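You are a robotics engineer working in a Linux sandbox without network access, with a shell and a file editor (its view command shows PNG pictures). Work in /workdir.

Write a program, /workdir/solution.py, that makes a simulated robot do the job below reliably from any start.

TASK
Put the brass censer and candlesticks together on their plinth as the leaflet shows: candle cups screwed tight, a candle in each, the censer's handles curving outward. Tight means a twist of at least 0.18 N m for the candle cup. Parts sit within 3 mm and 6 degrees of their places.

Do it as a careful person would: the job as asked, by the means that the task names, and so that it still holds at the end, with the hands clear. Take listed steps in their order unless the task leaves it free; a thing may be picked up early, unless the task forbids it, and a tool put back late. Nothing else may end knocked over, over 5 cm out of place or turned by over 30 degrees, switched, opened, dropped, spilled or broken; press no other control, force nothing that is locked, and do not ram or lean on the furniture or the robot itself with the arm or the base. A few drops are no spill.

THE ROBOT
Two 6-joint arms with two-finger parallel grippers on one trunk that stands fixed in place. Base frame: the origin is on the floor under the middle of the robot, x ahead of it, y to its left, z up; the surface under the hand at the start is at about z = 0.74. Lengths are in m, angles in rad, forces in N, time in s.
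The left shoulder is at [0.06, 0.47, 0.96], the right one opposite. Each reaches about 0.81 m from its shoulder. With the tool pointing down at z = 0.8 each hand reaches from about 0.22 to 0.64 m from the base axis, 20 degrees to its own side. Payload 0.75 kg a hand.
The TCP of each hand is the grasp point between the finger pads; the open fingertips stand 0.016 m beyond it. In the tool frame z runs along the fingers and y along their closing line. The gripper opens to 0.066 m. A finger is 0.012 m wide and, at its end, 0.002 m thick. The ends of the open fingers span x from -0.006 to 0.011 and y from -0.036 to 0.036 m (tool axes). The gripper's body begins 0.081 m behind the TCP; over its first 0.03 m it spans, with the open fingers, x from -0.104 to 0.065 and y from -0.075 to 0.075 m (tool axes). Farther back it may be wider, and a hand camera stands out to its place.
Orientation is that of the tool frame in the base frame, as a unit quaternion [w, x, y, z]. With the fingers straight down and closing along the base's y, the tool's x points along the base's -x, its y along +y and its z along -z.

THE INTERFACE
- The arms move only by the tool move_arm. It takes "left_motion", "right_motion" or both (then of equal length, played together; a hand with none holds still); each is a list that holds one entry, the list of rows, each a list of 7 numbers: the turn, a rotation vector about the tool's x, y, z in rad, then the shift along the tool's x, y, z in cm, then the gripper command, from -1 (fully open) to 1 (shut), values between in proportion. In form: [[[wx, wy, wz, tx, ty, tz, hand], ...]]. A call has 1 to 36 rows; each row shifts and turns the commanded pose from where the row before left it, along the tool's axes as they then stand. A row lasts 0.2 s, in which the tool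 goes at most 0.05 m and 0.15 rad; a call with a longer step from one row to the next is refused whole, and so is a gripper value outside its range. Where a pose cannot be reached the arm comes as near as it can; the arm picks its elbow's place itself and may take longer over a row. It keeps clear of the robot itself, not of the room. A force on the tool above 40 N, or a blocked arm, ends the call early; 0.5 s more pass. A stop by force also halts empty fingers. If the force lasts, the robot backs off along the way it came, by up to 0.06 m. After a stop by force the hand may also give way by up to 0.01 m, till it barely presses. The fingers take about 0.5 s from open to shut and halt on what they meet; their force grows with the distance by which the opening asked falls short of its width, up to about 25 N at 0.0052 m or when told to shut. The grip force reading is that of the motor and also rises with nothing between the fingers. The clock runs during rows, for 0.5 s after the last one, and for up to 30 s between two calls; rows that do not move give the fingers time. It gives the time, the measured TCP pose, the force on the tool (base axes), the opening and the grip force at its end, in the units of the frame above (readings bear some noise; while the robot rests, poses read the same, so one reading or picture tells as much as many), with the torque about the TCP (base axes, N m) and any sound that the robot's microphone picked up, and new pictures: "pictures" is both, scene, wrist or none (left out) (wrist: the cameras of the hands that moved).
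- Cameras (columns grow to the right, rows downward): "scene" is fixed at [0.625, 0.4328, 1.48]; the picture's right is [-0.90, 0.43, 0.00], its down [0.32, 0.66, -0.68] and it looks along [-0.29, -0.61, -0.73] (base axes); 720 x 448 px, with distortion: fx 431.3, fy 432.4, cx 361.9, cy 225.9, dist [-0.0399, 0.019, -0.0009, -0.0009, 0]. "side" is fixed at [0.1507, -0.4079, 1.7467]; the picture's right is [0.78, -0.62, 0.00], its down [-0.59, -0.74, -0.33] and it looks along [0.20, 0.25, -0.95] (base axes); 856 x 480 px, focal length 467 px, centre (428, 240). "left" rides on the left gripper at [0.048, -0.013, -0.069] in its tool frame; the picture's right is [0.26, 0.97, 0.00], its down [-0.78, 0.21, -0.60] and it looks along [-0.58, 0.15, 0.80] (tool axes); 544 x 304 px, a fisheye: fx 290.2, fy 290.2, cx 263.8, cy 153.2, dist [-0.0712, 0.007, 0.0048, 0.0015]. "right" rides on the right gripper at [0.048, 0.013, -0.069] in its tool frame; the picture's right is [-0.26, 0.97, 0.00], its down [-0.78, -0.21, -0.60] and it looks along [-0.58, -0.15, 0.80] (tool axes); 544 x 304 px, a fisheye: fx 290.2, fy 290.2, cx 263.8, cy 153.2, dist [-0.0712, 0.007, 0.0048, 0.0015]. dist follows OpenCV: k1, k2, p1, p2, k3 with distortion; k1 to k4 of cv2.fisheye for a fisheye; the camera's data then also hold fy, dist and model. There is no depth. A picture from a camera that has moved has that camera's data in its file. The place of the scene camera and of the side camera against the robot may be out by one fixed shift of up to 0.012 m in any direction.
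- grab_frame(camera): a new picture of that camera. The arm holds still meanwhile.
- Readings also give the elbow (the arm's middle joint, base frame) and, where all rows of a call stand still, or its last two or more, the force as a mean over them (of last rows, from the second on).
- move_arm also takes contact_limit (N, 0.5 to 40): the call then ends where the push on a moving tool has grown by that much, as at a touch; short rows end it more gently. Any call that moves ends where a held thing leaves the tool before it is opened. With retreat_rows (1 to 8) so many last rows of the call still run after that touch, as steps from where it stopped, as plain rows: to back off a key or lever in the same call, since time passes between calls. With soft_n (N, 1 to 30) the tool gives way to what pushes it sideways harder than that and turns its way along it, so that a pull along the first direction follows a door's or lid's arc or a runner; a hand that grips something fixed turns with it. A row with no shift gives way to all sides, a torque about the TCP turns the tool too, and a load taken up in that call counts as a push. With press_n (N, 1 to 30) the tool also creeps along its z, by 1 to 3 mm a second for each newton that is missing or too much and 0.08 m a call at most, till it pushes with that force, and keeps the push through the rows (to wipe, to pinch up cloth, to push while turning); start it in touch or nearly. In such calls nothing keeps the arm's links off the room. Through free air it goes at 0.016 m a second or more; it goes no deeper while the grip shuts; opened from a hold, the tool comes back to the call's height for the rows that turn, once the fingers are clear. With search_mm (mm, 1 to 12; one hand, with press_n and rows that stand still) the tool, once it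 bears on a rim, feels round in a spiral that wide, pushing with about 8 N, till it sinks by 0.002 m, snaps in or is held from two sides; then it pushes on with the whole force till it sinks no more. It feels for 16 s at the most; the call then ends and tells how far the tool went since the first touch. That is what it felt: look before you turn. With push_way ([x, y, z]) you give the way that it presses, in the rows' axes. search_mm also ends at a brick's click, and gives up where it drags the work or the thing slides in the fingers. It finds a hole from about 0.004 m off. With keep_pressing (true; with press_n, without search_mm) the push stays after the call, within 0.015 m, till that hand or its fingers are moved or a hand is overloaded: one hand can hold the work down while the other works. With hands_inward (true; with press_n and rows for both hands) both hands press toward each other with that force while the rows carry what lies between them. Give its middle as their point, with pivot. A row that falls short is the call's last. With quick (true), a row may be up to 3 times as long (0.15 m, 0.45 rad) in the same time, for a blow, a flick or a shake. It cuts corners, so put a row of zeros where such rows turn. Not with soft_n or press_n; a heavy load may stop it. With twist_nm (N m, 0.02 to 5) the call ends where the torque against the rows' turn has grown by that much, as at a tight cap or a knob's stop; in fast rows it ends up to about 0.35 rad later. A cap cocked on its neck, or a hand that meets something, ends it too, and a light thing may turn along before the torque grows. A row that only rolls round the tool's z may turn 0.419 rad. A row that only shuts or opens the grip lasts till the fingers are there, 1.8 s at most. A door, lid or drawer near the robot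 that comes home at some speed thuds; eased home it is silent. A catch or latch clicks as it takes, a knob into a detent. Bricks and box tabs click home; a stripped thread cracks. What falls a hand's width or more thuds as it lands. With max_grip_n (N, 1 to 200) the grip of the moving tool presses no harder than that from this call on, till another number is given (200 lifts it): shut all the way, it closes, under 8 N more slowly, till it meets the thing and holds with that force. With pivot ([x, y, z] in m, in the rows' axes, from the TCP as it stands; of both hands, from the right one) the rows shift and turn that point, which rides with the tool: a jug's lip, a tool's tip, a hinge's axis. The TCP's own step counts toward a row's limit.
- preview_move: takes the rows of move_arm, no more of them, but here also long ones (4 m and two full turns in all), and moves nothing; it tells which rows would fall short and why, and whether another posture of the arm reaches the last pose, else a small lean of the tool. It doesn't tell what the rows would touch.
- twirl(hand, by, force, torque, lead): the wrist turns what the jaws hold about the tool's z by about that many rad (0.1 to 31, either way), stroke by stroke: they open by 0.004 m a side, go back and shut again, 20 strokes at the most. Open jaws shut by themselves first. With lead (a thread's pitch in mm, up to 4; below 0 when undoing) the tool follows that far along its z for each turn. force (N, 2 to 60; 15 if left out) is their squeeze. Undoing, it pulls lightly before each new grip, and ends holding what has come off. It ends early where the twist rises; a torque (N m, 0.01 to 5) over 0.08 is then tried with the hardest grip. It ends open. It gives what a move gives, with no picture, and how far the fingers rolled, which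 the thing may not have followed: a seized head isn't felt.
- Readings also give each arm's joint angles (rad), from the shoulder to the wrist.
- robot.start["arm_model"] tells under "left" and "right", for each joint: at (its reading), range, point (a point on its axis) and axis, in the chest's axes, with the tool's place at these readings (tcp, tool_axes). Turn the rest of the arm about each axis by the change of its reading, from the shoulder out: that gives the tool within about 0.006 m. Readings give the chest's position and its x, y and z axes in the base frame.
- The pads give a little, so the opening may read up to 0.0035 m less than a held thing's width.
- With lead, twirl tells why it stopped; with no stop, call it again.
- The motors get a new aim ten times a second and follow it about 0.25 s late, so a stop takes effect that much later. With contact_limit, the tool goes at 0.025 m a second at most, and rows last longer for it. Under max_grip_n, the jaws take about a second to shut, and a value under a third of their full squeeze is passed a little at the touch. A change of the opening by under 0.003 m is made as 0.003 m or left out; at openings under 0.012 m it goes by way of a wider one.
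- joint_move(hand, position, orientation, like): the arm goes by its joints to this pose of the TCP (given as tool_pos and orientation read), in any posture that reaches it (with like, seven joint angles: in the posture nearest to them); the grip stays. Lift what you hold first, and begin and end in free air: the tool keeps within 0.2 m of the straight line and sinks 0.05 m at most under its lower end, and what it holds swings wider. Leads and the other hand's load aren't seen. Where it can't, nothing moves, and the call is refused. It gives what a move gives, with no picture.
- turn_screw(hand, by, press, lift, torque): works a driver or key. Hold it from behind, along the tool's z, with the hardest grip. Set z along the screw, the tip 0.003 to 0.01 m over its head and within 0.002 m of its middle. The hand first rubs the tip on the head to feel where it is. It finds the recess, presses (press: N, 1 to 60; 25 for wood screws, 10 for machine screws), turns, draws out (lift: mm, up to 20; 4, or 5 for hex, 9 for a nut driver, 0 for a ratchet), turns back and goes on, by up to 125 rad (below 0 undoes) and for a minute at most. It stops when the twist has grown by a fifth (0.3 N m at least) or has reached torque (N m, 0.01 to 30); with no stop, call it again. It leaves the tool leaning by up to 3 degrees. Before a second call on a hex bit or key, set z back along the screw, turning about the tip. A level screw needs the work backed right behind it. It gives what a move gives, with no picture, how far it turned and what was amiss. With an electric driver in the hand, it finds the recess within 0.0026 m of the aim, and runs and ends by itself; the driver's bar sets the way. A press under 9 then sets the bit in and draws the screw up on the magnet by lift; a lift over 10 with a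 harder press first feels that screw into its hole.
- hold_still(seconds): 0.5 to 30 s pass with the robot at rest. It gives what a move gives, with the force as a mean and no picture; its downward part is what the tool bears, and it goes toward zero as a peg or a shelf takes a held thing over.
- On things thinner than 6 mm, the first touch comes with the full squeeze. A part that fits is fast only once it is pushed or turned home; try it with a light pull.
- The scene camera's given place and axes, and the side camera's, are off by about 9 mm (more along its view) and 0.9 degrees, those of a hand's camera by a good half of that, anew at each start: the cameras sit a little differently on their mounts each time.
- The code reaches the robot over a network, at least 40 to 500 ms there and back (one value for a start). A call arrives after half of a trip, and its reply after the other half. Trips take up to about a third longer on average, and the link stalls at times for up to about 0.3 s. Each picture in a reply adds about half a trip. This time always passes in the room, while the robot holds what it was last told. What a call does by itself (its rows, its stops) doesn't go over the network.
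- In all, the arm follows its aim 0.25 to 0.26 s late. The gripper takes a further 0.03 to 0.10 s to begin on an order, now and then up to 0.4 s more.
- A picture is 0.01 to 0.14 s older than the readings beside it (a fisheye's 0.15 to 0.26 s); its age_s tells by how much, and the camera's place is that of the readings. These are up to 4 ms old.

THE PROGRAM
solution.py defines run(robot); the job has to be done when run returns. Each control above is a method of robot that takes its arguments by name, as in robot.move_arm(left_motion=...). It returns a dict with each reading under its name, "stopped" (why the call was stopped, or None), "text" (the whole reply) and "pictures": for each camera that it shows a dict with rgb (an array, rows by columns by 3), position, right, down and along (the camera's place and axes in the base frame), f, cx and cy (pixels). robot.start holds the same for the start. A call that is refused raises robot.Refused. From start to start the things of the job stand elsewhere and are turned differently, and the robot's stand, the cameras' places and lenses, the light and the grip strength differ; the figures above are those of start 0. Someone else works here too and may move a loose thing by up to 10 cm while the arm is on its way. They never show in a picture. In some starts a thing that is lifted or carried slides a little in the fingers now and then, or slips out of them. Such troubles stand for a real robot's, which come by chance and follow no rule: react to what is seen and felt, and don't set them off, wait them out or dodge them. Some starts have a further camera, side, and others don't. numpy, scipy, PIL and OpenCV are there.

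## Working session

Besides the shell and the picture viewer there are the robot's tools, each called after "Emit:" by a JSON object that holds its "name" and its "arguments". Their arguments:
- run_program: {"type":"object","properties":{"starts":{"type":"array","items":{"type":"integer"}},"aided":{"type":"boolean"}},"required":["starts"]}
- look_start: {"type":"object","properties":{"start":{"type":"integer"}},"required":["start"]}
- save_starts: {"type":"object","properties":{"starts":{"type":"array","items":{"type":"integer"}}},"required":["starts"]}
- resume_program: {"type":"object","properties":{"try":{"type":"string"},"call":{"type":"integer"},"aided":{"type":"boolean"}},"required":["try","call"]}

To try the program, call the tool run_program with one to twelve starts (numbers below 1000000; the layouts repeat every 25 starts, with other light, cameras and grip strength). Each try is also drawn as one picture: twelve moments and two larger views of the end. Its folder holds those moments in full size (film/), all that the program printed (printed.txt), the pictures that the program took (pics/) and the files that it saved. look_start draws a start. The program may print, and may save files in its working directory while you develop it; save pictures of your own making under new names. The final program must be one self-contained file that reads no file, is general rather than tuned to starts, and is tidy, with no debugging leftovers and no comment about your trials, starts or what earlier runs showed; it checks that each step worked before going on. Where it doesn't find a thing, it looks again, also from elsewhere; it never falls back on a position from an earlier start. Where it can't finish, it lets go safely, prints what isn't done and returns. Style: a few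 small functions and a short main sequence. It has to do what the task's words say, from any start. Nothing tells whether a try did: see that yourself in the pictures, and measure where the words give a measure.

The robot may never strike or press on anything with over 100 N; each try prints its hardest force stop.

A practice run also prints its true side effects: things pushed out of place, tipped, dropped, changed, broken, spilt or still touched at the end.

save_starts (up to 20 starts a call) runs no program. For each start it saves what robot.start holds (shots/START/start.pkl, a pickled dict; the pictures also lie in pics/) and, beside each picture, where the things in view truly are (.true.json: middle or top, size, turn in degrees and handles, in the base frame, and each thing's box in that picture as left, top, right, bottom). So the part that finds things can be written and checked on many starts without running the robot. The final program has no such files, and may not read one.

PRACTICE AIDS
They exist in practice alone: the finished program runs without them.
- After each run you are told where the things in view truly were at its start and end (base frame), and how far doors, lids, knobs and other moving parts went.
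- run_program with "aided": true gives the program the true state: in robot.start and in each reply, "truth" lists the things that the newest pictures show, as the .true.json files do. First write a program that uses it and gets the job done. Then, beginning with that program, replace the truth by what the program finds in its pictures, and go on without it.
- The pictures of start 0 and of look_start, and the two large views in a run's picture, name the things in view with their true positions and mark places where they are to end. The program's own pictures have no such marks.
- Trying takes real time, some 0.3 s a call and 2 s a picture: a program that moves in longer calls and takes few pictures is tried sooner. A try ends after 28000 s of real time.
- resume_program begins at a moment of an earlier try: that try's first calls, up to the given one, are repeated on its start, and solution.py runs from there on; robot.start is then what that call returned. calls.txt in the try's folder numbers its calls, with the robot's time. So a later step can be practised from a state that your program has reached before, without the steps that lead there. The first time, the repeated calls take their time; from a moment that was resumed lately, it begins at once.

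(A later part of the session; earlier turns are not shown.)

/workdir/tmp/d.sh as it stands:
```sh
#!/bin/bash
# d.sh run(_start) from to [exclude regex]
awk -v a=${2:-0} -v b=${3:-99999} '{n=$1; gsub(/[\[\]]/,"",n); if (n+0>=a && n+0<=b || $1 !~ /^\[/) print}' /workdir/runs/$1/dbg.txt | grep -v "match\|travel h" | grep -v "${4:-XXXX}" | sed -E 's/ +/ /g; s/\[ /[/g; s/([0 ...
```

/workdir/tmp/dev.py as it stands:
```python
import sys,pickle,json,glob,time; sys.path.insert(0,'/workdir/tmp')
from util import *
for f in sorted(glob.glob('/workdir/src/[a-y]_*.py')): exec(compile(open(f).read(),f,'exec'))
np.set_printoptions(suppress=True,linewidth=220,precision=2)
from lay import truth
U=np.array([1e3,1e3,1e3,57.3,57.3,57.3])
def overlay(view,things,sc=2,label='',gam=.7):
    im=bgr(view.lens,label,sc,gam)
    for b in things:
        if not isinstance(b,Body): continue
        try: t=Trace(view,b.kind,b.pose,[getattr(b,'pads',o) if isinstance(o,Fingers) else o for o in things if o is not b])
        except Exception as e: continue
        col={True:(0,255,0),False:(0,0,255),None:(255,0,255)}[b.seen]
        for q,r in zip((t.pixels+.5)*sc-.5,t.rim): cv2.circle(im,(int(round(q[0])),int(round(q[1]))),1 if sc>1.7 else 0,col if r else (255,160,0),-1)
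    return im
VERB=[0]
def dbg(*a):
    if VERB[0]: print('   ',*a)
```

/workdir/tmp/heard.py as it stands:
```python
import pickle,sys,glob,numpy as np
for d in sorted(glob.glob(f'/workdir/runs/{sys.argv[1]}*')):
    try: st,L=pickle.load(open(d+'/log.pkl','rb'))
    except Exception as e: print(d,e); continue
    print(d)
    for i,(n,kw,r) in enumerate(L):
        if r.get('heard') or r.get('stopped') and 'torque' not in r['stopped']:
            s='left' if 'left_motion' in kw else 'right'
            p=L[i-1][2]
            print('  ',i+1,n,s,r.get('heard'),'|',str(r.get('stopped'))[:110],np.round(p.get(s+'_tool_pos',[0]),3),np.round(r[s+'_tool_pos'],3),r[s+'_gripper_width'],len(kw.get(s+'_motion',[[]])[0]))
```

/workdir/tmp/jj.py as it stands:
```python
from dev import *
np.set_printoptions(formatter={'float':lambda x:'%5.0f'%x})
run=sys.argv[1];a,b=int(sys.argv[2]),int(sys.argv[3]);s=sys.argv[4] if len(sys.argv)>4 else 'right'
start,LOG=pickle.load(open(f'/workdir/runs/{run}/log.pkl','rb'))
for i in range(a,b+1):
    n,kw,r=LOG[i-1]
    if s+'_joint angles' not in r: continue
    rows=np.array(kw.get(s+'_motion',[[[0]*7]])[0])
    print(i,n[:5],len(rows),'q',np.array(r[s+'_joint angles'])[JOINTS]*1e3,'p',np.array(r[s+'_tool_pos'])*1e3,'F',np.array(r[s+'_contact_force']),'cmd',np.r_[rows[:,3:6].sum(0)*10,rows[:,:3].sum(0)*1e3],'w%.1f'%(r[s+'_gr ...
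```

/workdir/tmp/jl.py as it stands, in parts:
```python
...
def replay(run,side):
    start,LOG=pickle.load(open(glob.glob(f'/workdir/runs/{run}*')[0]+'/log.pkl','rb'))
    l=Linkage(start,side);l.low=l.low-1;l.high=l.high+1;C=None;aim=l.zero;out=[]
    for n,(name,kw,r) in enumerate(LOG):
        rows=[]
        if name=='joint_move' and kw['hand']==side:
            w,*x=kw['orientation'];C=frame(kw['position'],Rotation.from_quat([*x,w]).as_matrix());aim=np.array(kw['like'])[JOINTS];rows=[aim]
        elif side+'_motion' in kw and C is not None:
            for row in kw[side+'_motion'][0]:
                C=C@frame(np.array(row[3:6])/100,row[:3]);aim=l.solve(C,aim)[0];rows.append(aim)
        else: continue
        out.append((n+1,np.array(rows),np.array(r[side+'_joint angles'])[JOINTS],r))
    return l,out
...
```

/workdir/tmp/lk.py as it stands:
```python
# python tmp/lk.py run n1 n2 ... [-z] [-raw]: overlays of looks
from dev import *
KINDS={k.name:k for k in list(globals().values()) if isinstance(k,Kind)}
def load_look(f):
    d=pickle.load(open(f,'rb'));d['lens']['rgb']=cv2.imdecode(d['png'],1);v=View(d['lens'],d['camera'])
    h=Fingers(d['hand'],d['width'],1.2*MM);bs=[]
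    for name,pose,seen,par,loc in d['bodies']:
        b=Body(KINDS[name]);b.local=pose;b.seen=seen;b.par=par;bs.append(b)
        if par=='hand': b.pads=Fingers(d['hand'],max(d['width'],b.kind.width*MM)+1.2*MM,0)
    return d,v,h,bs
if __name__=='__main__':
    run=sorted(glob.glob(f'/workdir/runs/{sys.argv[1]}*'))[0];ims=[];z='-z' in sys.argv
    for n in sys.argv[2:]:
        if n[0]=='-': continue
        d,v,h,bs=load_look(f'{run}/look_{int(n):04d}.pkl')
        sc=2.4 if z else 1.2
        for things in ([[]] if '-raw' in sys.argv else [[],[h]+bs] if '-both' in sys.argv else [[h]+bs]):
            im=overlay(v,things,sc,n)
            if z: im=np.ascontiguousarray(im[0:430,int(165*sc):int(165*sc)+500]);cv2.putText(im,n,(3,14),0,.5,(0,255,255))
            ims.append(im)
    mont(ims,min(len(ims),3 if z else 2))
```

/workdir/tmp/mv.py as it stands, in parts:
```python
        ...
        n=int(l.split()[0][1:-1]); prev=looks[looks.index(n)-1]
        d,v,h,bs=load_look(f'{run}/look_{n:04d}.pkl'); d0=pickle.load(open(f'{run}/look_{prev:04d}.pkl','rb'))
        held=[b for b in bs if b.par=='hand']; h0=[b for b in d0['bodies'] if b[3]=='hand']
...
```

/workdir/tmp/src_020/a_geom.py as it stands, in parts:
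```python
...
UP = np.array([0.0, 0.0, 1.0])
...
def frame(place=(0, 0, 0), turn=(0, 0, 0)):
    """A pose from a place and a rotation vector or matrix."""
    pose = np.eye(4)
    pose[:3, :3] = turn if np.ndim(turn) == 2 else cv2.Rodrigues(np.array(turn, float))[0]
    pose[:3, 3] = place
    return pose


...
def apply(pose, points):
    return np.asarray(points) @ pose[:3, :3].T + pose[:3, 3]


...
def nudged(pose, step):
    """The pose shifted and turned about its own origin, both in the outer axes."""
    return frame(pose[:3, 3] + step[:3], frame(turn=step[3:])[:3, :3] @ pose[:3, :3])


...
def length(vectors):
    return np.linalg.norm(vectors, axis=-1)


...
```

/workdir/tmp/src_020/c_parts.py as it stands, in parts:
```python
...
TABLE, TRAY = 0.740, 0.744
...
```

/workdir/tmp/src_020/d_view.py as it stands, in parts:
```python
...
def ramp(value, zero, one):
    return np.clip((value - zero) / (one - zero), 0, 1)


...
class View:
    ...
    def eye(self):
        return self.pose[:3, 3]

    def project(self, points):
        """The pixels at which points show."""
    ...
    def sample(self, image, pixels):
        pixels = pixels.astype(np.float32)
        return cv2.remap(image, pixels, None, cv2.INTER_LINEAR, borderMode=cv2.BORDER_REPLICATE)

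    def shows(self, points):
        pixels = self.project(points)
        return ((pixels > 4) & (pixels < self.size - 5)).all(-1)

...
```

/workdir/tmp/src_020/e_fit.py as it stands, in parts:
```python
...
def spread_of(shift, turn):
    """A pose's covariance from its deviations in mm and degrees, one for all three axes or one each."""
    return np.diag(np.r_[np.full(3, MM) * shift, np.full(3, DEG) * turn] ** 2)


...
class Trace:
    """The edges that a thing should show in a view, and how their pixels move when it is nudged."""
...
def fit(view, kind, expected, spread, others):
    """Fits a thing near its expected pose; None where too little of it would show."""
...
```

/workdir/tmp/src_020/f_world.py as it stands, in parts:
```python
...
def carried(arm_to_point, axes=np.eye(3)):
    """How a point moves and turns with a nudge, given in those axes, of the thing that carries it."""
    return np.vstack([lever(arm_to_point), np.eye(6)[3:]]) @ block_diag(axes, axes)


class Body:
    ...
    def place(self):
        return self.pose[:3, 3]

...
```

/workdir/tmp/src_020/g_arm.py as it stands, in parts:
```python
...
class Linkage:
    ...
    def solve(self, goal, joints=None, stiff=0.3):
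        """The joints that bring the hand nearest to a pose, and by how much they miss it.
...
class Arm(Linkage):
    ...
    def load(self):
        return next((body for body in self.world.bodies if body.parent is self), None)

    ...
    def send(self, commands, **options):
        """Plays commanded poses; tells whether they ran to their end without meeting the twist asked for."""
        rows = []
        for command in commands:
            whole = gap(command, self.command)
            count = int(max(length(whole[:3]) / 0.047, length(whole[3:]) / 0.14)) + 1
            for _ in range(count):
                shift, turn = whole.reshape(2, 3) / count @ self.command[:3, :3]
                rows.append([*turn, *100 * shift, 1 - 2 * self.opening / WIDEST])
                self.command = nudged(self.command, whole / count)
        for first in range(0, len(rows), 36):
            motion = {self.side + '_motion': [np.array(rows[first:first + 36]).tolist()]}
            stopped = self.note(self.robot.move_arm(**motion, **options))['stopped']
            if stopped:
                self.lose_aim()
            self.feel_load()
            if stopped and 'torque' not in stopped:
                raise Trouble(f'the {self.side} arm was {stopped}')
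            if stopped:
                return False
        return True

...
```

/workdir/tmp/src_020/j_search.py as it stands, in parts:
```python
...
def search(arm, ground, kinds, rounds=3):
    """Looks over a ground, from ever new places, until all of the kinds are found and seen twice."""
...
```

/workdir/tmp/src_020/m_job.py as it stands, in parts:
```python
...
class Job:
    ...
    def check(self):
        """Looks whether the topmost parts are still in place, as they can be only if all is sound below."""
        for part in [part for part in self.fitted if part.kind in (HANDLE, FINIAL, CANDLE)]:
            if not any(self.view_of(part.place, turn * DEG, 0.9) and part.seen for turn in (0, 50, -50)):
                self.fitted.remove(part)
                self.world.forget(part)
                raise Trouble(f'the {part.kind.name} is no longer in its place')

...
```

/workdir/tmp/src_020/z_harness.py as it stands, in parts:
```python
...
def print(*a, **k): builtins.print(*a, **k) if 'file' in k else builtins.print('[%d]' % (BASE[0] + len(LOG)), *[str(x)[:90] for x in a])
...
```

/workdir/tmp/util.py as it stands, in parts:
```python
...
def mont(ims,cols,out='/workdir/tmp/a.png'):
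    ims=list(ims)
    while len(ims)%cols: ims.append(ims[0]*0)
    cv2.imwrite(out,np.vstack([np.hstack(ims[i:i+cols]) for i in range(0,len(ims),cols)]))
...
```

```bash
cd /workdir/tmp; cat > tw.py <<'E'
from dev import *
import re
for run in sorted(glob.glob(f'/workdir/runs/{sys.argv[1]}*')):
    start,LOG=pickle.load(open(run+'/log.pkl','rb'));out=[]
    for i,(n,kw,r) in enumerate(LOG):
        if 'twist_nm' in kw and (r['stopped'] or kw['twist_nm']>.15):
            p=LOG[i-1][2];rows=np.array(kw['right_motion'][0]);row=re.search(r'row (\d+)',r['stopped'] or '');row=int(row[1]) if row else len(rows)
            w,*x=r['right_orientation'];R=Rotation.from_quat([*x,w]).as_matrix()
            tw=lambda r:-R[:,2]@r['right_moment']
            out.append('%d %s t%.2f r%d/%d cmd%.2f got%.2f M%.2f>%.2f w%.1f>%.1f pit%.0f'%(i+1,'-' if not r['stopped'] else 'T' if 'torque' in r['stopped'] else 'LEFT',kw['twist_nm'],row,len(rows),rows[:row,2].sum(),r['right_joint angles'][6]-p['right_joint angles'][6],tw(p),tw(r),p['right_gripper_width']*1e3,r['right_gripper_width']*1e3,np.degrees(np.arccos(-R[2,2]))))
    if out: print(run[-3:],'F%.0f'%max(r.get('right_finger_force',0) for n,k,r in LOG));print('  '+'\n  '.join(out))
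E
python tw.py 020
```

```text
104 F34
  1669 T t0.12 r23/35 cmd2.18 got2.13 M0.01>-0.11 w25.1>25.1 pit3
  1679 T t0.22 r11/26 cmd0.15 got0.10 M0.02>-0.15 w24.5>24.3 pit7
  1847 LEFT t0.12 r35/35 cmd2.86 got2.90 M0.01>-0.03 w24.3>0.0 pit7
  1865 T t0.12 r6/31 cmd0.20 got0.10 M0.02>-0.14 w24.9>24.5 pit4
  1879 - t0.22 r26/26 cmd0.40 got0.38 M0.06>0.23 w25.5>24.5 pit4
  1887 T t0.12 r5/36 cmd0.11 got0.01 M0.03>-0.10 w25.3>25.3 pit4
  1895 T t0.21 r6/26 cmd0.05 got0.01 M0.01>-0.04 w25.3>25.3 pit4
105 F27
  1170 T t0.12 r24/35 cmd2.29 got2.17 M-0.01>-0.22 w24.7>24.5 pit3
  1180 T t0.22 r11/26 cmd0.15 got0.12 M-0.10>-0.09 w24.9>24.3 pit3
  1316 T t0.12 r25/35 cmd2.40 got2.28 M0.08>-0.14 w25.3>24.5 pit2
  1326 T t0.22 r19/26 cmd0.34 got0.30 M0.03>-0.00 w25.5>24.7 pit2
106 F30
  1327 T t0.12 r26/35 cmd2.49 got2.36 M0.01>-0.04 w24.8>24.8 pit1
  1337 T t0.22 r16/26 cmd0.28 got0.24 M-0.01>-0.03 w25.2>24.5 pit1
  1499 T t0.12 r27/35 cmd2.58 got2.44 M0.07>-0.12 w25.5>24.5 pit1
  1509 - t0.22 r26/26 cmd0.40 got0.38 M-0.05>0.26 w25.5>24.5 pit1
  1517 T t0.12 r5/36 cmd0.11 got0.01 M-0.04>-0.12 w25.5>25.5 pit1
  1527 T t0.21 r6/26 cmd0.04 got0.01 M0.03>0.02 w25.5>25.5 pit1
107 F34
  1292 T t0.12 r24/35 cmd2.29 got2.16 M0.08>-0.26 w25.5>24.9 pit5
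  1306 - t0.22 r26/26 cmd0.40 got0.38 M-0.05>0.28 w25.5>24.4 pit5
  1318 LEFT t0.12 r17/36 cmd1.32 got1.29 M-0.04>-0.03 w25.2>0.0 pit6
  1335 T t0.12 r4/36 cmd0.06 got0.02 M-0.00>-0.18 w25.5>25.5 pit4
  1345 T t0.22 r23/26 cmd0.40 got0.37 M-0.03>-0.14 w25.5>24.4 pit5
  1481 T t0.12 r25/35 cmd2.39 got2.29 M0.07>-0.22 w24.4>24.4 pit3
  1495 T t0.22 r14/26 cmd0.23 got0.18 M-0.08>-0.08 w25.2>24.4 pit3
108 F34
  1235 T t0.12 r29/35 cmd2.73 got2.64 M0.07>-0.09 w25.0>24.5 pit3
  1245 - t0.22 r26/26 cmd0.40 got0.39 M0.12>0.20 w25.0>25.0 pit4
  1260 T t0.12 r5/36 cmd0.11 got0.03 M0.04>-0.04 w24.5>24.5 pit3
  1268 T t0.21 r7/26 cmd0.06 got0.02 M0.03>0.04 w24.5>24.5 pit3
  1466 T t0.12 r7/36 cmd0.24 got0.14 M-0.01>-0.13 w25.0>24.7 pit4
  1476 T t0.22 r20/26 cmd0.36 got0.32 M0.02>-0.01 w25.4>24.7 pit4
109 F31
  1437 LEFT t0.12 r13/36 cmd0.82 got0.70 M-0.03>-0.04 w24.9>0.0 pit4
  1456 T t0.12 r5/32 cmd0.13 got0.05 M-0.00>-0.17 w25.5>25.5 pit4
  1466 - t0.22 r26/26 cmd0.40 got0.39 M-0.03>0.05 w25.3>24.7 pit4
  1478 T t0.12 r5/36 cmd0.11 got0.01 M0.06>-0.03 w25.1>25.1 pit3
  1487 T t0.21 r7/26 cmd0.06 got0.01 M0.02>-0.04 w25.3>25.3 pit4
  1627 T t0.12 r26/35 cmd2.49 got2.35 M0.05>-0.20 w24.3>24.5 pit5
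  1639 T t0.22 r17/26 cmd0.30 got0.25 M-0.03>-0.05 w25.3>24.7 pit3
111 F34
  1280 T t0.12 r24/35 cmd2.29 got2.19 M0.08>-0.20 w25.2>24.4 pit3
  1296 T t0.22 r13/26 cmd0.20 got0.15 M0.02>-0.03 w25.0>24.4 pit4
  1931 T t0.12 r24/35 cmd2.29 got2.11 M0.06>-0.20 w24.4>24.4 pit3
  1942 T t0.22 r6/26 cmd0.05 got0.01 M-0.01>-0.01 w24.7>24.7 pit4
112 F34
  1199 T t0.12 r27/35 cmd2.58 got2.50 M0.06>-0.09 w24.6>24.6 pit1
  1209 T t0.22 r9/26 cmd0.11 got0.06 M-0.01>-0.08 w25.2>25.2 pit1
  1359 T t0.12 r22/35 cmd2.07 got1.96 M0.13>-0.15 w25.2>24.4 pit2
  1369 - t0.22 r26/26 cmd0.40 got0.37 M0.08>0.43 w24.6>25.2 pit2
  1377 LEFT t0.12 r19/36 cmd1.57 got1.54 M0.02>-0.04 w24.8>0.0 pit1
  1394 T t0.12 r5/30 cmd0.14 got0.03 M0.05>-0.07 w25.4>25.4 pit2
  1404 T t0.22 r10/26 cmd0.13 got0.09 M0.05>0.03 w24.4>24.4 pit2
113 F30
  1324 T t0.12 r7/36 cmd0.24 got0.11 M0.04>-0.15 w25.1>24.7 pit12
  1332 T t0.22 r12/26 cmd0.18 got0.12 M0.02>-0.04 w24.7>24.7 pit12
  1548 LEFT t0.12 r25/36 cmd2.28 got2.18 M0.03>-0.06 w25.5>0.0 pit11
  1568 T t0.12 r5/35 cmd0.12 got0.03 M0.02>-0.17 w24.7>24.7 pit4
  1577 T t0.22 r9/26 cmd0.11 got0.07 M-0.01>-0.00 w24.7>24.7 pit5
114 F30
  1360 T t0.12 r5/21 cmd0.18 got0.08 M-0.03>-0.07 w24.5>24.5 pit4
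  1374 - t0.22 r26/26 cmd0.40 got0.41 M0.05>0.03 w24.7>24.6 pit5
  1396 T t0.12 r6/26 cmd0.22 got0.13 M0.07>-0.08 w25.6>25.6 pit5
  1408 - t0.21 r26/26 cmd0.39 got0.41 M0.02>0.02 w25.6>25.6 pit5
  1455 T t0.12 r3/25 cmd0.04 got0.00 M0.01>-0.10 w25.6>25.4 pit6
  1464 - t0.20 r26/26 cmd0.39 got0.40 M-0.01>0.02 w25.8>25.7 pit5
  1499 T t0.12 r8/28 cmd0.38 got0.23 M0.01>-0.01 w25.0>25.0 pit7
  1517 T t0.19 r10/26 cmd0.12 got0.08 M0.01>-0.07 w26.2>26.2 pit7
  1659 T t0.12 r26/35 cmd2.49 got2.37 M0.13>-0.07 w24.6>24.5 pit2
  1671 T t0.22 r14/26 cmd0.23 got0.18 M-0.03>-0.02 w25.0>24.6 pit3
115 F34
  1484 T t0.12 r30/35 cmd2.78 got2.70 M0.05>-0.14 w25.0>24.5 pit3
  1497 T t0.22 r9/26 cmd0.11 got0.07 M-0.05>-0.02 w24.5>24.5 pit3
  1677 T t0.12 r24/35 cmd2.29 got2.16 M0.12>-0.25 w24.4>24.4 pit3
  1689 T t0.22 r7/26 cmd0.06 got0.02 M-0.04>0.03 w24.2>24.2 pit4
```

```bash
cd /workdir/tmp; grep -h "DROP" ../runs/020*/dbg.txt | cut -c1-80; python heard.py 020 | grep -v "^/.*start\(105\|108\|111\|115\)" | sed 's/: the held thing left the tool; the commanded pose is now the measured one//; s/move_arm//; s/(right hand)//' | cut -c1-150; ./d.sh 020_start102 235 262 "line\|down"; python jj.py 020_start102 255 262
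```

```text
[261] DROP handle [ 467.68 -442.94  855.8 ]
[219] DROP bowl [ 379.42 -552.13  777.01]
[840] DROP drip pan [400.08  73.5  778.75]
[1015] DROP drip pan [400.13 185.02 778.9 ]
/workdir/runs/020_start102
   261  right None | stopped in row 6  [ 0.461 -0.445  0.829] [ 0.463 -0.446  0.903] 0.0 8
/workdir/runs/020_start104
   219  right None | stopped in row 8  [ 0.39  -0.559  0.802] [ 0.391 -0.559  0.835] 0.0 8
   1847  right None | stopped in row 35  [ 0.552 -0.241  0.886] [ 0.562 -0.236  0.885] 0.0 35
/workdir/runs/020_start106
   840  left None | stopped in row 7 (left hand) [0.405 0.077 0.765] [0.406 0.076 0.799] 0.0 8
   1015  left None | stopped in row 8 (left hand) [0.405 0.187 0.766] [0.404 0.187 0.8  ] 0.0 8
/workdir/runs/020_start107
   1318  right None | stopped in row 17  [ 0.452 -0.147  0.882] [ 0.456 -0.151  0.882] 0.0 36
/workdir/runs/020_start109
   1437  right None | stopped in row 13  [ 0.498 -0.108  0.886] [ 0.502 -0.111  0.883] 0.0 36
/workdir/runs/020_start112
   1377  right None | stopped in row 19  [ 0.516 -0.32   0.881] [ 0.517 -0.322  0.879] 0.0 36
/workdir/runs/020_start113
   1548  right None | stopped in row 25  [ 0.542 -0.198  0.882] [ 0.541 -0.199  0.883] 0.0 36
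/workdir/runs/020_start114
[237] look r [0.1 -0.5 0.1 0.1 0. -0. ] bowl+78/90 hand+73/79
[237] lowered handle 0 [-0.8 -0.5 -0.7 -0.4 0.1 -0.1]
[239] look r [-0.2 0.3 0. 0.1 -0.1 -0. ] bowl+82/92 hand+80/88 cand+81/84
[241] look r [0.3 0.5 0.2 -0.1 0. 0.1] bowl+83/95 hand+77/93 cand+81/87
[241] left handle True [-0.3 -0.4 -1.7] 3.1
[241] state saved handle
[241] plan right handle pitch 0 strain 0.7
[245] look r [0.4 0.1 -0.5 -0.1 0.2 0.1] hand+85/97
[247] look r [-0. 0. -0.3 -0.1 -0. -0. ] hand+85/98
[249] look r [0.1 0.1 -0.2 -0. 0. -0. ] rack+80/79 hand+81/98
[251] look r [-0.2 -0. -0. -0. -0. 0. ] rack+80/77 hand+79/95
[255] pick off [-0.4 0.1 -0.7]
[257] closed 11.0 32.8
[258] look r [-0.1 -0.2 0. 0. -0. -0. ] rack+78/77 hand+72/64
[260] look r [0.2 0. -0.2 -0. -0.1 -0. ] rack+81/81 hand+75/74
[260] in hand True [0.1 0.6 0.4 -0.8 0.2 0.6] 11.0
[261] STOP move_arm stopped in row 6 (right hand): the held thing left the tool; the commanded pose is now the measured one
[261] DROP handle [467.6 -442.9 855.8 ]
[261] TROUBLE the handle has left the fingers
[262] state saved handle
255 move_ 3 q [   70   449  1901   -19   770  1555] p [  462  -445   795] F [    0     1     4] cmd [    0     0    -0    -0     0    -1] w27.0  like 
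256 move_ 1 q [   70   447  1901   -19   768  1555] p [  462  -445   795] F [    4     1     0] cmd [   -2     3    -6   -15    -0     6] w27.0  like 
257 move_ 4 q [   70   447  1901   -19   768  1553] p [  462  -445   795] F [    3     0     1] cmd [    0     0     0     0     0     0] w11.0  like 
258 move_ 1 q [   70   447  1901   -19   768  1553] p [  462  -445   795] F [    3     1     1] cmd [    0     0     0     0     0     0] w11.0  like 
259 move_ 8 q [   68   370  1887   -16   860  1553] p [  460  -445   828] F [   -2     0    -9] cmd [   -1     7   -44   -25    -2     4] w11.0  like 
260 move_ 1 q [   68   370  1887   -16   860  1553] p [  461  -445   829] F [   -0     1    -9] cmd [    0     0     0     0     0     0] w11.0  like 
261 move_ 8 q [   66   244  1787   -16  1087  1553] p [  463  -446   903] F [    5     1     2] cmd [   -2     1   -89     2    -4     5] w0.0 STOP like 
262 move_ 4 q [   66   244  1787   -16  1089  1553] p [  462  -446   903] F [   -2     1    -1] cmd [    0     0     0     0     0     0] w39.9  like 
```

```bash
cd /workdir/tmp; ls ../runs/020_start102/look_0{2[6-9],30}* | xargs -n1 basename | tr '\n' ' '; ls ../runs/019_start17/look_02[4-7]* | xargs -n1 basename | tr '\n' ' '; cat > lk2.py <<'E'
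# python lk2.py run:n[:x,y,w] ... raw crops
from lk import *
ims=[]
for a in sys.argv[1:]:
    p=a.split(':');run=sorted(glob.glob(f'/workdir/runs/{p[0]}*'))[0];d,v,h,bs=load_look(f'{run}/look_{int(p[1]):04d}.pkl')
    if len(p)>2:
        P=np.array(list(map(float,p[2].split(','))));c=v.project(P[None,:3])[0];w=290*(P[3] if len(P)>3 else .055)/length(P[:3]-v.eye);n=370;sc=n/2/w
        im=cv2.warpAffine(bgr(v.lens,'',1,.7),np.array([[sc,0,n/2-sc*c[0]],[0,sc,n/2-sc*c[1]]]),(n,n),flags=cv2.INTER_CUBIC);cv2.putText(im,p[0][-3:]+':'+p[1],(3,14),0,.5,(0,255,255))
    else: im=bgr(v.lens,p[1],1,.7)
    ims.append(im)
mont(ims,4 if len(p)>2 else 3)
E
P=.464,-.472,.757; grep "censer handle" ../runs/019_start17/*.txt | head -2; python lk2.py 020_start102:{267,271,275,284,288,293,295,297}:$P 2>&1 | tail -1
```

```text
look_0260.pkl look_0267.pkl look_0271.pkl look_0276.pkl look_0281.pkl look_0285.pkl look_0289.pkl look_0293.pkl look_0295.pkl look_0297.pkl look_0299.pkl look_0309.pkl look_0241.pkl look_0243.pkl look_0249.pkl look_0252.pkl look_0256.pkl look_0260.pkl look_0263.pkl look_0266.pkl look_0269.pkl look_0271.pkl look_0273.pkl look_0275.pkl FileNotFoundError: [Errno 2] No such file or directory: '/workdir/runs/020_start102/look_0275.pkl'
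```

```bash
cd /workdir/tmp; P=.464,-.472,.757; Q=.485,-.475,.757,.065; python lk2.py 020_start102:{267,271,276,281,285,293,295,297}:$P 019_start17:{249,252,256,271}:$Q 2>&1 | tail -1
```

```text
(no output)
```

View /workdir/tmp/a.png

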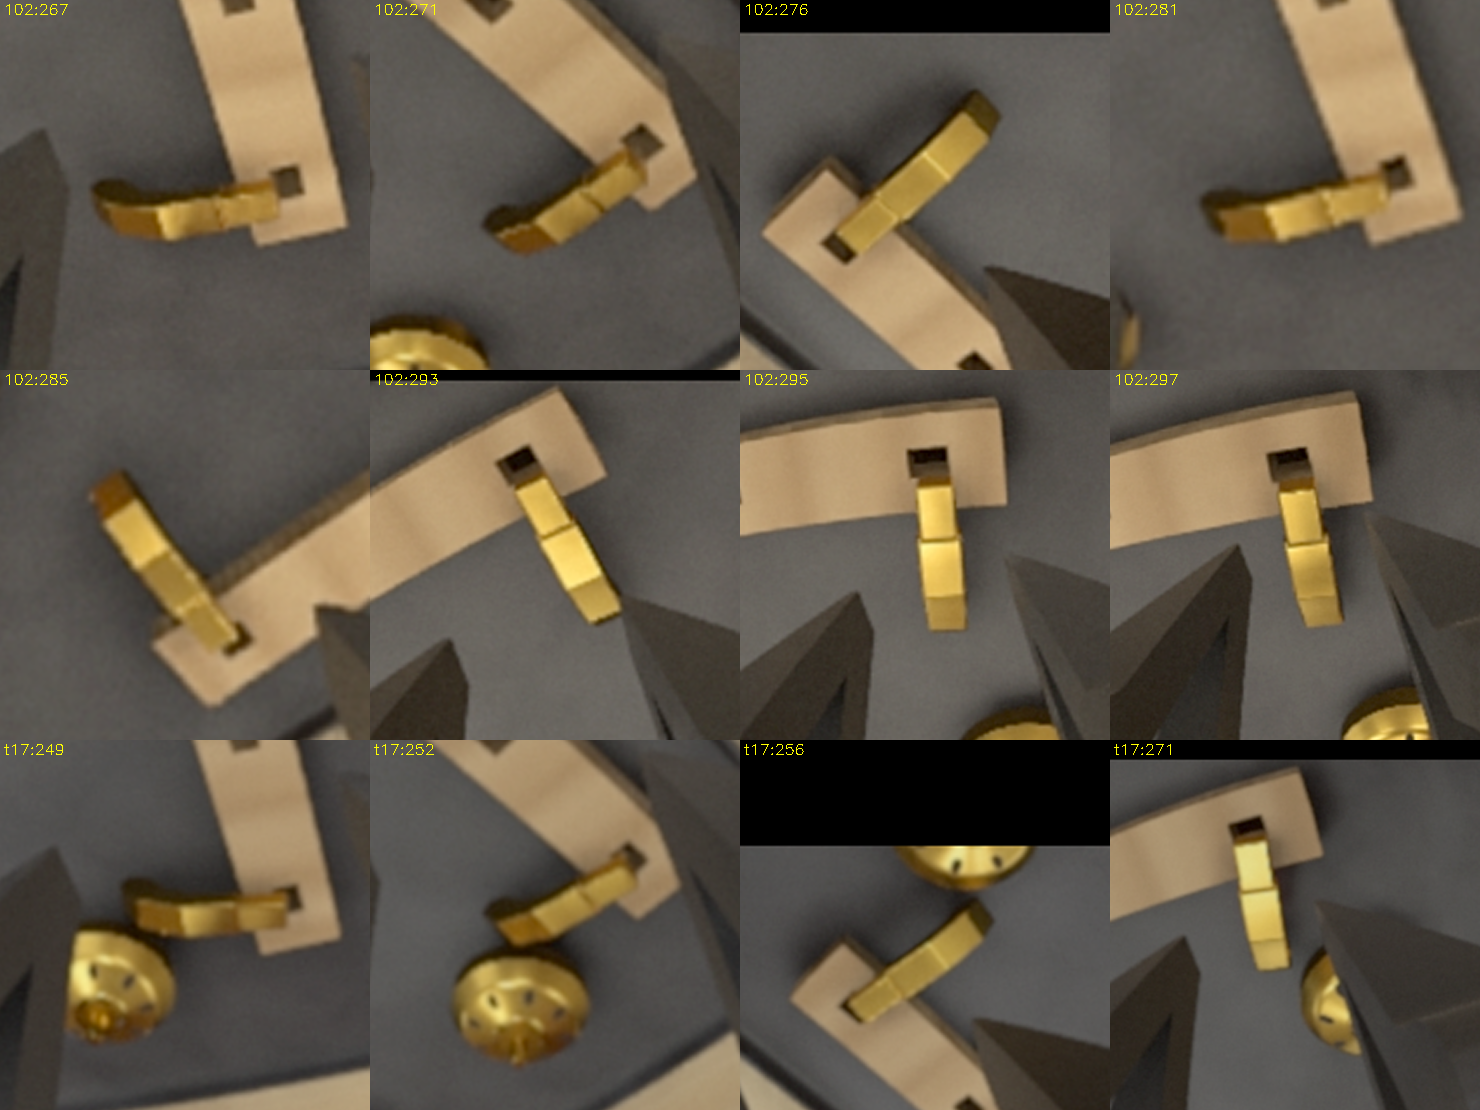

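```bash
cd /workdir
cat > src/i_stray.py <<'E'
# ---------------------------------------------------------------- finding a part in any attitude

def unexplained(view, kind, bodies):
    """How much each pixel looks like the kind's material; undecided where known things of that material are."""
    image = view.matter[kind.matter].copy()
    if kind.matter == 'wax':
        image = ramp(image, 0.5, 0.9)
    for body in bodies:
        if body.kind.matter == kind.matter:
            hull = cv2.convexHull(np.int32(view.project(body.dots)))
            cv2.fillConvexPoly(image, hull, 0.4)
            cv2.polylines(image, [hull], True, 0.4, 3)
    return image


def patches(view, kind, bodies, area):
    """Places within the area (x range, y range) at which something unknown of the kind's material shows."""
    cell = 0.003
    grid = np.stack(np.meshgrid(*(np.arange(*ends, cell) for ends in area), [TRAY + 0.01]), -1)[:, :, 0]
    shown = view.shows(grid) & (length(grid - view.eye) < 0.42)
    shown &= view.sample(unexplained(view, kind, bodies), view.project(grid)) > 0.6
    count, labels, stats, _ = cv2.connectedComponentsWithStats(cv2.morphologyEx(
        np.uint8(shown), cv2.MORPH_OPEN, np.ones((2, 2))))
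    sizes = stats[:, cv2.CC_STAT_AREA] * cell ** 2 / kind.shape.size ** 2
    return [grid[labels == label].mean(0) for label in range(1, count) if 0.035 < sizes[label] < 2]


def attitudes(views, kind, bodies, place, count=800):
    """Differing poses near a place at which a part's shape lies within its material in all views, the best first."""
    shape, draws = kind.shape, np.random.default_rng(0)
    spokes = draws.permutation(shape.dots)[:50] - shape.middle
    images = [cv2.GaussianBlur(unexplained(view, kind, bodies), (0, 0), 2) for view in views]

    def rate(turns, middles):
        points = middles[:, None] + spokes @ np.swapaxes(turns, 1, 2)
        within = np.mean([view.sample(image, view.project(points)) for view, image in zip(views, images)], (0, 2))
        return within - 20 * np.maximum(TABLE - points[..., 2].min(1), 0)

    turns = Rotation.random(count, draws).as_matrix()
    middles = [*place[:2], TRAY] - np.outer((turns[:, 2] @ spokes.T).min(1), UP)
    rates = rate(turns, middles)
    for scale in np.geomspace(1, 0.1, 40):
        other_turns = Rotation.from_rotvec(draws.normal(size=(count, 3)) * 0.2 * scale).as_matrix() @ turns
        other_middles = middles + draws.normal(size=(count, 3)) * 0.006 * scale
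        other_rates = rate(other_turns, other_middles)
        better = other_rates > rates
        turns[better], middles[better], rates[better] = other_turns[better], other_middles[better], other_rates[better]
    telling, poses = [0, 2] if kind.period > np.pi else [2], []
    for best in np.argsort(-rates):
        if all(length((pose[:3, :3] - turns[best])[:, telling].T).max() > 0.5 for pose in poses):
            poses.append(frame(middles[best] - turns[best] @ shape.middle, turns[best]))
    return poses


def fit_views(views, kind, bodies, pose):
    """Fits a part to several views at once; gives its merit and its pose."""
    noise = spread_of(0.7, 0.2)
    for shift, turn in ((2, 6), (1, 3), (0.3, 0.5)):
        swing = carried(-pose[:3, :3] @ kind.shape.middle)
        spread = swing @ spread_of(shift, turn) @ swing.T
        fits = [fit(view, kind, pose, spread + noise, [view.fingers, *bodies]) for view in views]
        info, told = np.linalg.inv(spread), np.zeros(6)
        for found in filter(None, fits):
            kept = np.linalg.inv(np.eye(6) + found.info @ noise)
            info, told = info + kept @ found.info, told + kept @ found.told
        pose = nudged(pose, np.linalg.solve(info, told))
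    return np.mean([found.met * (0.5 + found.border / 2) if found else 0 for found in fits]), pose


E
cat > tmp/st.py <<'E'
from lk import *
def case(run,ns,name,drop_last=True):
    run=sorted(glob.glob(f'/workdir/runs/{run}*'))[0];V=[]
    for n in ns:
        d,v,h,bs=load_look(f'{run}/look_{n:04d}.pkl');v.fingers=h;V.append(v)
        if n==ns[0]: B=bs
    return V,KINDS[name],B
def show(V,kind,B,pose,label=''):
    ims=[]
    for v in V:
        P=apply(pose,kind.shape.middle);c=v.project(P[None])[0];w=290*kind.shape.size*.6/length(P-v.eye);n=250;sc=n/2/w
        M=np.array([[sc,0,n/2-sc*c[0]],[0,sc,n/2-sc*c[1]]]);im=cv2.warpAffine(bgr(v.lens,'',1,.7),M,(n,n),flags=cv2.INTER_CUBIC)
        t=Trace(v,kind,pose,[v.fingers]+B)
        for q,r in zip(t.pixels@M[:,:2].T+M[:,2],t.rim): cv2.circle(im,(int(q[0]),int(q[1])),1,(0,255,0) if r else (255,160,0),-1)
        cv2.putText(im,label,(3,14),0,.5,(0,255,255));ims.append(im)
    return ims
if __name__=='__main__':
  ims=[]
  for a in sys.argv[1:]:
    run,ns,name=a.split(':');V,kind,B=case(run,list(map(int,ns.split(','))),name)
    P=[patches(v,kind,B,((.17,.72),(-.78,.36))) for v in V];print([np.round(np.array(p)[:,:2]*1e3).tolist() if p else [] for p in P])
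    t=time.time();A=attitudes(V,kind,B,P[0][0]);t1=time.time()
    R=[fit_views(V,kind,B,p) for p in A[:10]];print('t',t1-t,time.time()-t1)
    for (m,p),q in zip(R,A): print('  %.2f'%m,apply(p,kind.shape.middle)*1e3,p[:3,2],p[:3,0] if kind.period else '','low %.1f'%(apply(p,kind.shape.dots)[:,2].min()*1e3))
    m,p=max(R,key=lambda r:r[0]);ims+=show(V,kind,B,p,'%.2f'%m)
  mont(ims,6)
E
cd tmp; ls ../runs/019_start1/look_1[4]* | xargs -n1 basename | tr '\n' ' '; ls ../runs/016_start0/look_02[3-6]* | xargs -n1 basename | tr '\n' ' '; python st.py 020_start102:267,271,276:handle 019_start17:249,252,256:handle
```

```text
look_1404.pkl look_1407.pkl look_1411.pkl look_1417.pkl look_1420.pkl look_1423.pkl look_1426.pkl look_1430.pkl look_1435.pkl look_1439.pkl look_1444.pkl look_1450.pkl look_1453.pkl look_1456.pkl look_1459.pkl look_1463.pkl look_1468.pkl look_1471.pkl look_1476.pkl look_1482.pkl look_1485.pkl look_1488.pkl look_1491.pkl look_0231.pkl look_0235.pkl look_0237.pkl look_0242.pkl look_0244.pkl look_0246.pkl look_0248.pkl look_0256.pkl look_0258.pkl look_0260.pkl look_0263.pkl look_0265.pkl look_0267.pkl look_0269.pkl [[[477.0, -471.0]], [[478.0, -472.0]], [[470.0, -468.0]]]
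t 0.6078500747680664 2.0969831943511963
  0.52 [ 467.08 -474.59  757.26] [ 0.21 -0.97 -0.1 ] [-0.59 -0.05 -0.8 ] low 742.7
  0.43 [ 461.56 -466.62  766.16] [0.12 0.87 0.47] [-0.84  0.34 -0.43] low 750.8
  0.72 [ 468.65 -474.27  758.43] [ 0.04 -1.   -0.02] [ 0.03  0.03 -1.  ] low 745.5
  0.49 [ 467.   -473.38  764.83] [-0.03  0.99  0.15] [-0.62 -0.14  0.77] low 748.5
  0.40 [ 473.64 -474.88  761.84] [-0.04 -0.99 -0.11] [ 0.82  0.03 -0.57] low 748.2
  0.42 [ 464.29 -467.15  761.58] [0.16 0.91 0.39] [-0.56  0.41 -0.72] low 750.9
  0.60 [ 469.05 -473.88  755.72] [-0.03  0.85  0.53] [-0.05  0.53 -0.85] low 743.5
  0.72 [ 468.74 -474.3   758.19] [ 0.04 -1.   -0.02] [ 0.03  0.02 -1.  ] low 745.3
  0.70 [ 468.01 -472.79  761.02] [ 0.03 -1.    0.  ] [ 0.02 -0.   -1.  ] low 748.9
  0.48 [ 468.01 -474.26  759.26] [ 0.29 -0.88 -0.38] [-0.86 -0.42  0.29] low 745.0
[[[486.0, -464.0]], [[485.0, -465.0]], [[478.0, -459.0], [398.0, -310.0]]]
t 0.60015869140625 2.192537307739258
  0.64 [ 476.67 -466.14  760.55] [-0.14 -0.99 -0.02] [ 0.03  0.01 -1.  ] low 747.9
  0.44 [ 480.97 -467.13  763.26] [-0.2  -0.98 -0.  ] [ 0.66 -0.13 -0.74] low 750.9
  0.51 [ 475.1  -466.32  757.74] [-0.05 -1.   -0.04] [-0.34  0.05 -0.94] low 744.3
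  0.42 [ 484.82 -469.12  762.47] [-0.22 -0.97 -0.03] [ 0.93 -0.22  0.28] low 753.8
  0.34 [ 469.36 -458.96  771.05] [0.3  0.85 0.43] [-0.94  0.35 -0.05] low 754.6
  0.46 [ 478.02 -466.37  755.18] [0.08 0.87 0.48] [ 0.12  0.47 -0.87] low 744.5
  0.39 [ 472.8  -461.58  762.11] [0.32 0.81 0.48] [-0.61  0.57 -0.55] low 747.4
  0.38 [ 477.31 -464.74  761.96] [0.12 0.99 0.09] [-0.59 -0.    0.81] low 747.2
  0.46 [ 478.36 -465.6   757.66] [0.07 0.88 0.47] [ 0.17  0.46 -0.87] low 747.3
  0.64 [ 476.39 -466.07  760.44] [-0.14 -0.99 -0.02] [ 0.02  0.01 -1.  ] low 747.8
```

```bash
cd /workdir && ls && wc -l src/*.py
```

```text
build.py
pics
runs
shots
solution.py
src
start0
tmp
   74 src/a_geom.py
  140 src/b_shape.py
   77 src/c_parts.py
   71 src/d_view.py
  147 src/e_fit.py
  149 src/f_world.py
  356 src/g_arm.py
   60 src/h_travel.py
   97 src/i_find.py
   69 src/i_stray.py
   91 src/j_search.py
  209 src/k_handle.py
   62 src/l_screw.py
  174 src/m_job.py
   51 src/z_harness.py
 1827 total
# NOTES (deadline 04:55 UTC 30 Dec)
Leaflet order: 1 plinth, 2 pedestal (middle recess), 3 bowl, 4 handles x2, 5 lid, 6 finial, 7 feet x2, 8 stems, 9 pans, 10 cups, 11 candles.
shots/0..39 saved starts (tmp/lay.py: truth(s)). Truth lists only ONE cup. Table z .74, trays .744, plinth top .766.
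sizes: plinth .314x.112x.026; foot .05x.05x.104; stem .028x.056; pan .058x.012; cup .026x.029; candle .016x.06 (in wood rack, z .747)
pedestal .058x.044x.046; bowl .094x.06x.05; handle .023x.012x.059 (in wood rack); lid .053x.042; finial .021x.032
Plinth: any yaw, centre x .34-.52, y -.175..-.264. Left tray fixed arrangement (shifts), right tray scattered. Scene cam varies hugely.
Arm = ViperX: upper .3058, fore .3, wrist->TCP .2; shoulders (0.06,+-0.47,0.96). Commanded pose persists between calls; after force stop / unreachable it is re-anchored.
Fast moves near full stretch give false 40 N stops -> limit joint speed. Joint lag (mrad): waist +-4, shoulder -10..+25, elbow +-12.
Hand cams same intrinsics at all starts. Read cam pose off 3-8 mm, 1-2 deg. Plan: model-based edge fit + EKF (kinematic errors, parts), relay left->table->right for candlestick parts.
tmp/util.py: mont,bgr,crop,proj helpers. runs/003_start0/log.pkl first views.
Avoid wrist singularity (wrist pitch joint < .3): it flips and arm goes wild. Real time ~2 s/picture.
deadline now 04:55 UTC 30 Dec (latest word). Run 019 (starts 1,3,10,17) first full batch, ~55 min
23:30 28 Dec: fixes 1-6 applied (tmp/ed.py sub/cut helpers; tmp/jj.py RUN a b = joints per call; heard.py; mv.py). Real slide = 6 mm down (bowl). Next: batch 020, then lying parts
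Run 020 (102,104-109,111-115; 90 min; reply ~17k tokens): 11/12 assembled (111 falsely said not done; 102 failed: 2nd handle slipped, lay on tray). src saved in tmp/src_020
Slips (8 in 17 starts) all within ~2-7 cm of lift-off, above origin. Handle falls on its nose, shank on the rack (102, 17). Plan: i2_stray.py: blob hunt + 4 close views + 6-DoF particle search; stand_up = pitched pick (~38) + pitched put-down (~52) (handle -> rack), lay down on a free spot first if needed.
Tightening (tmp/tw.py RUN): fingers slip on 12-gon corners (w 25.5) till flats (24.5); 5/22 cups squeezed out in stroke (recovered). TODO: aided experiment for true cup angle vs torque; check() false alarms (111); peck bias; vacated pegs may be chosen as relay spots
```

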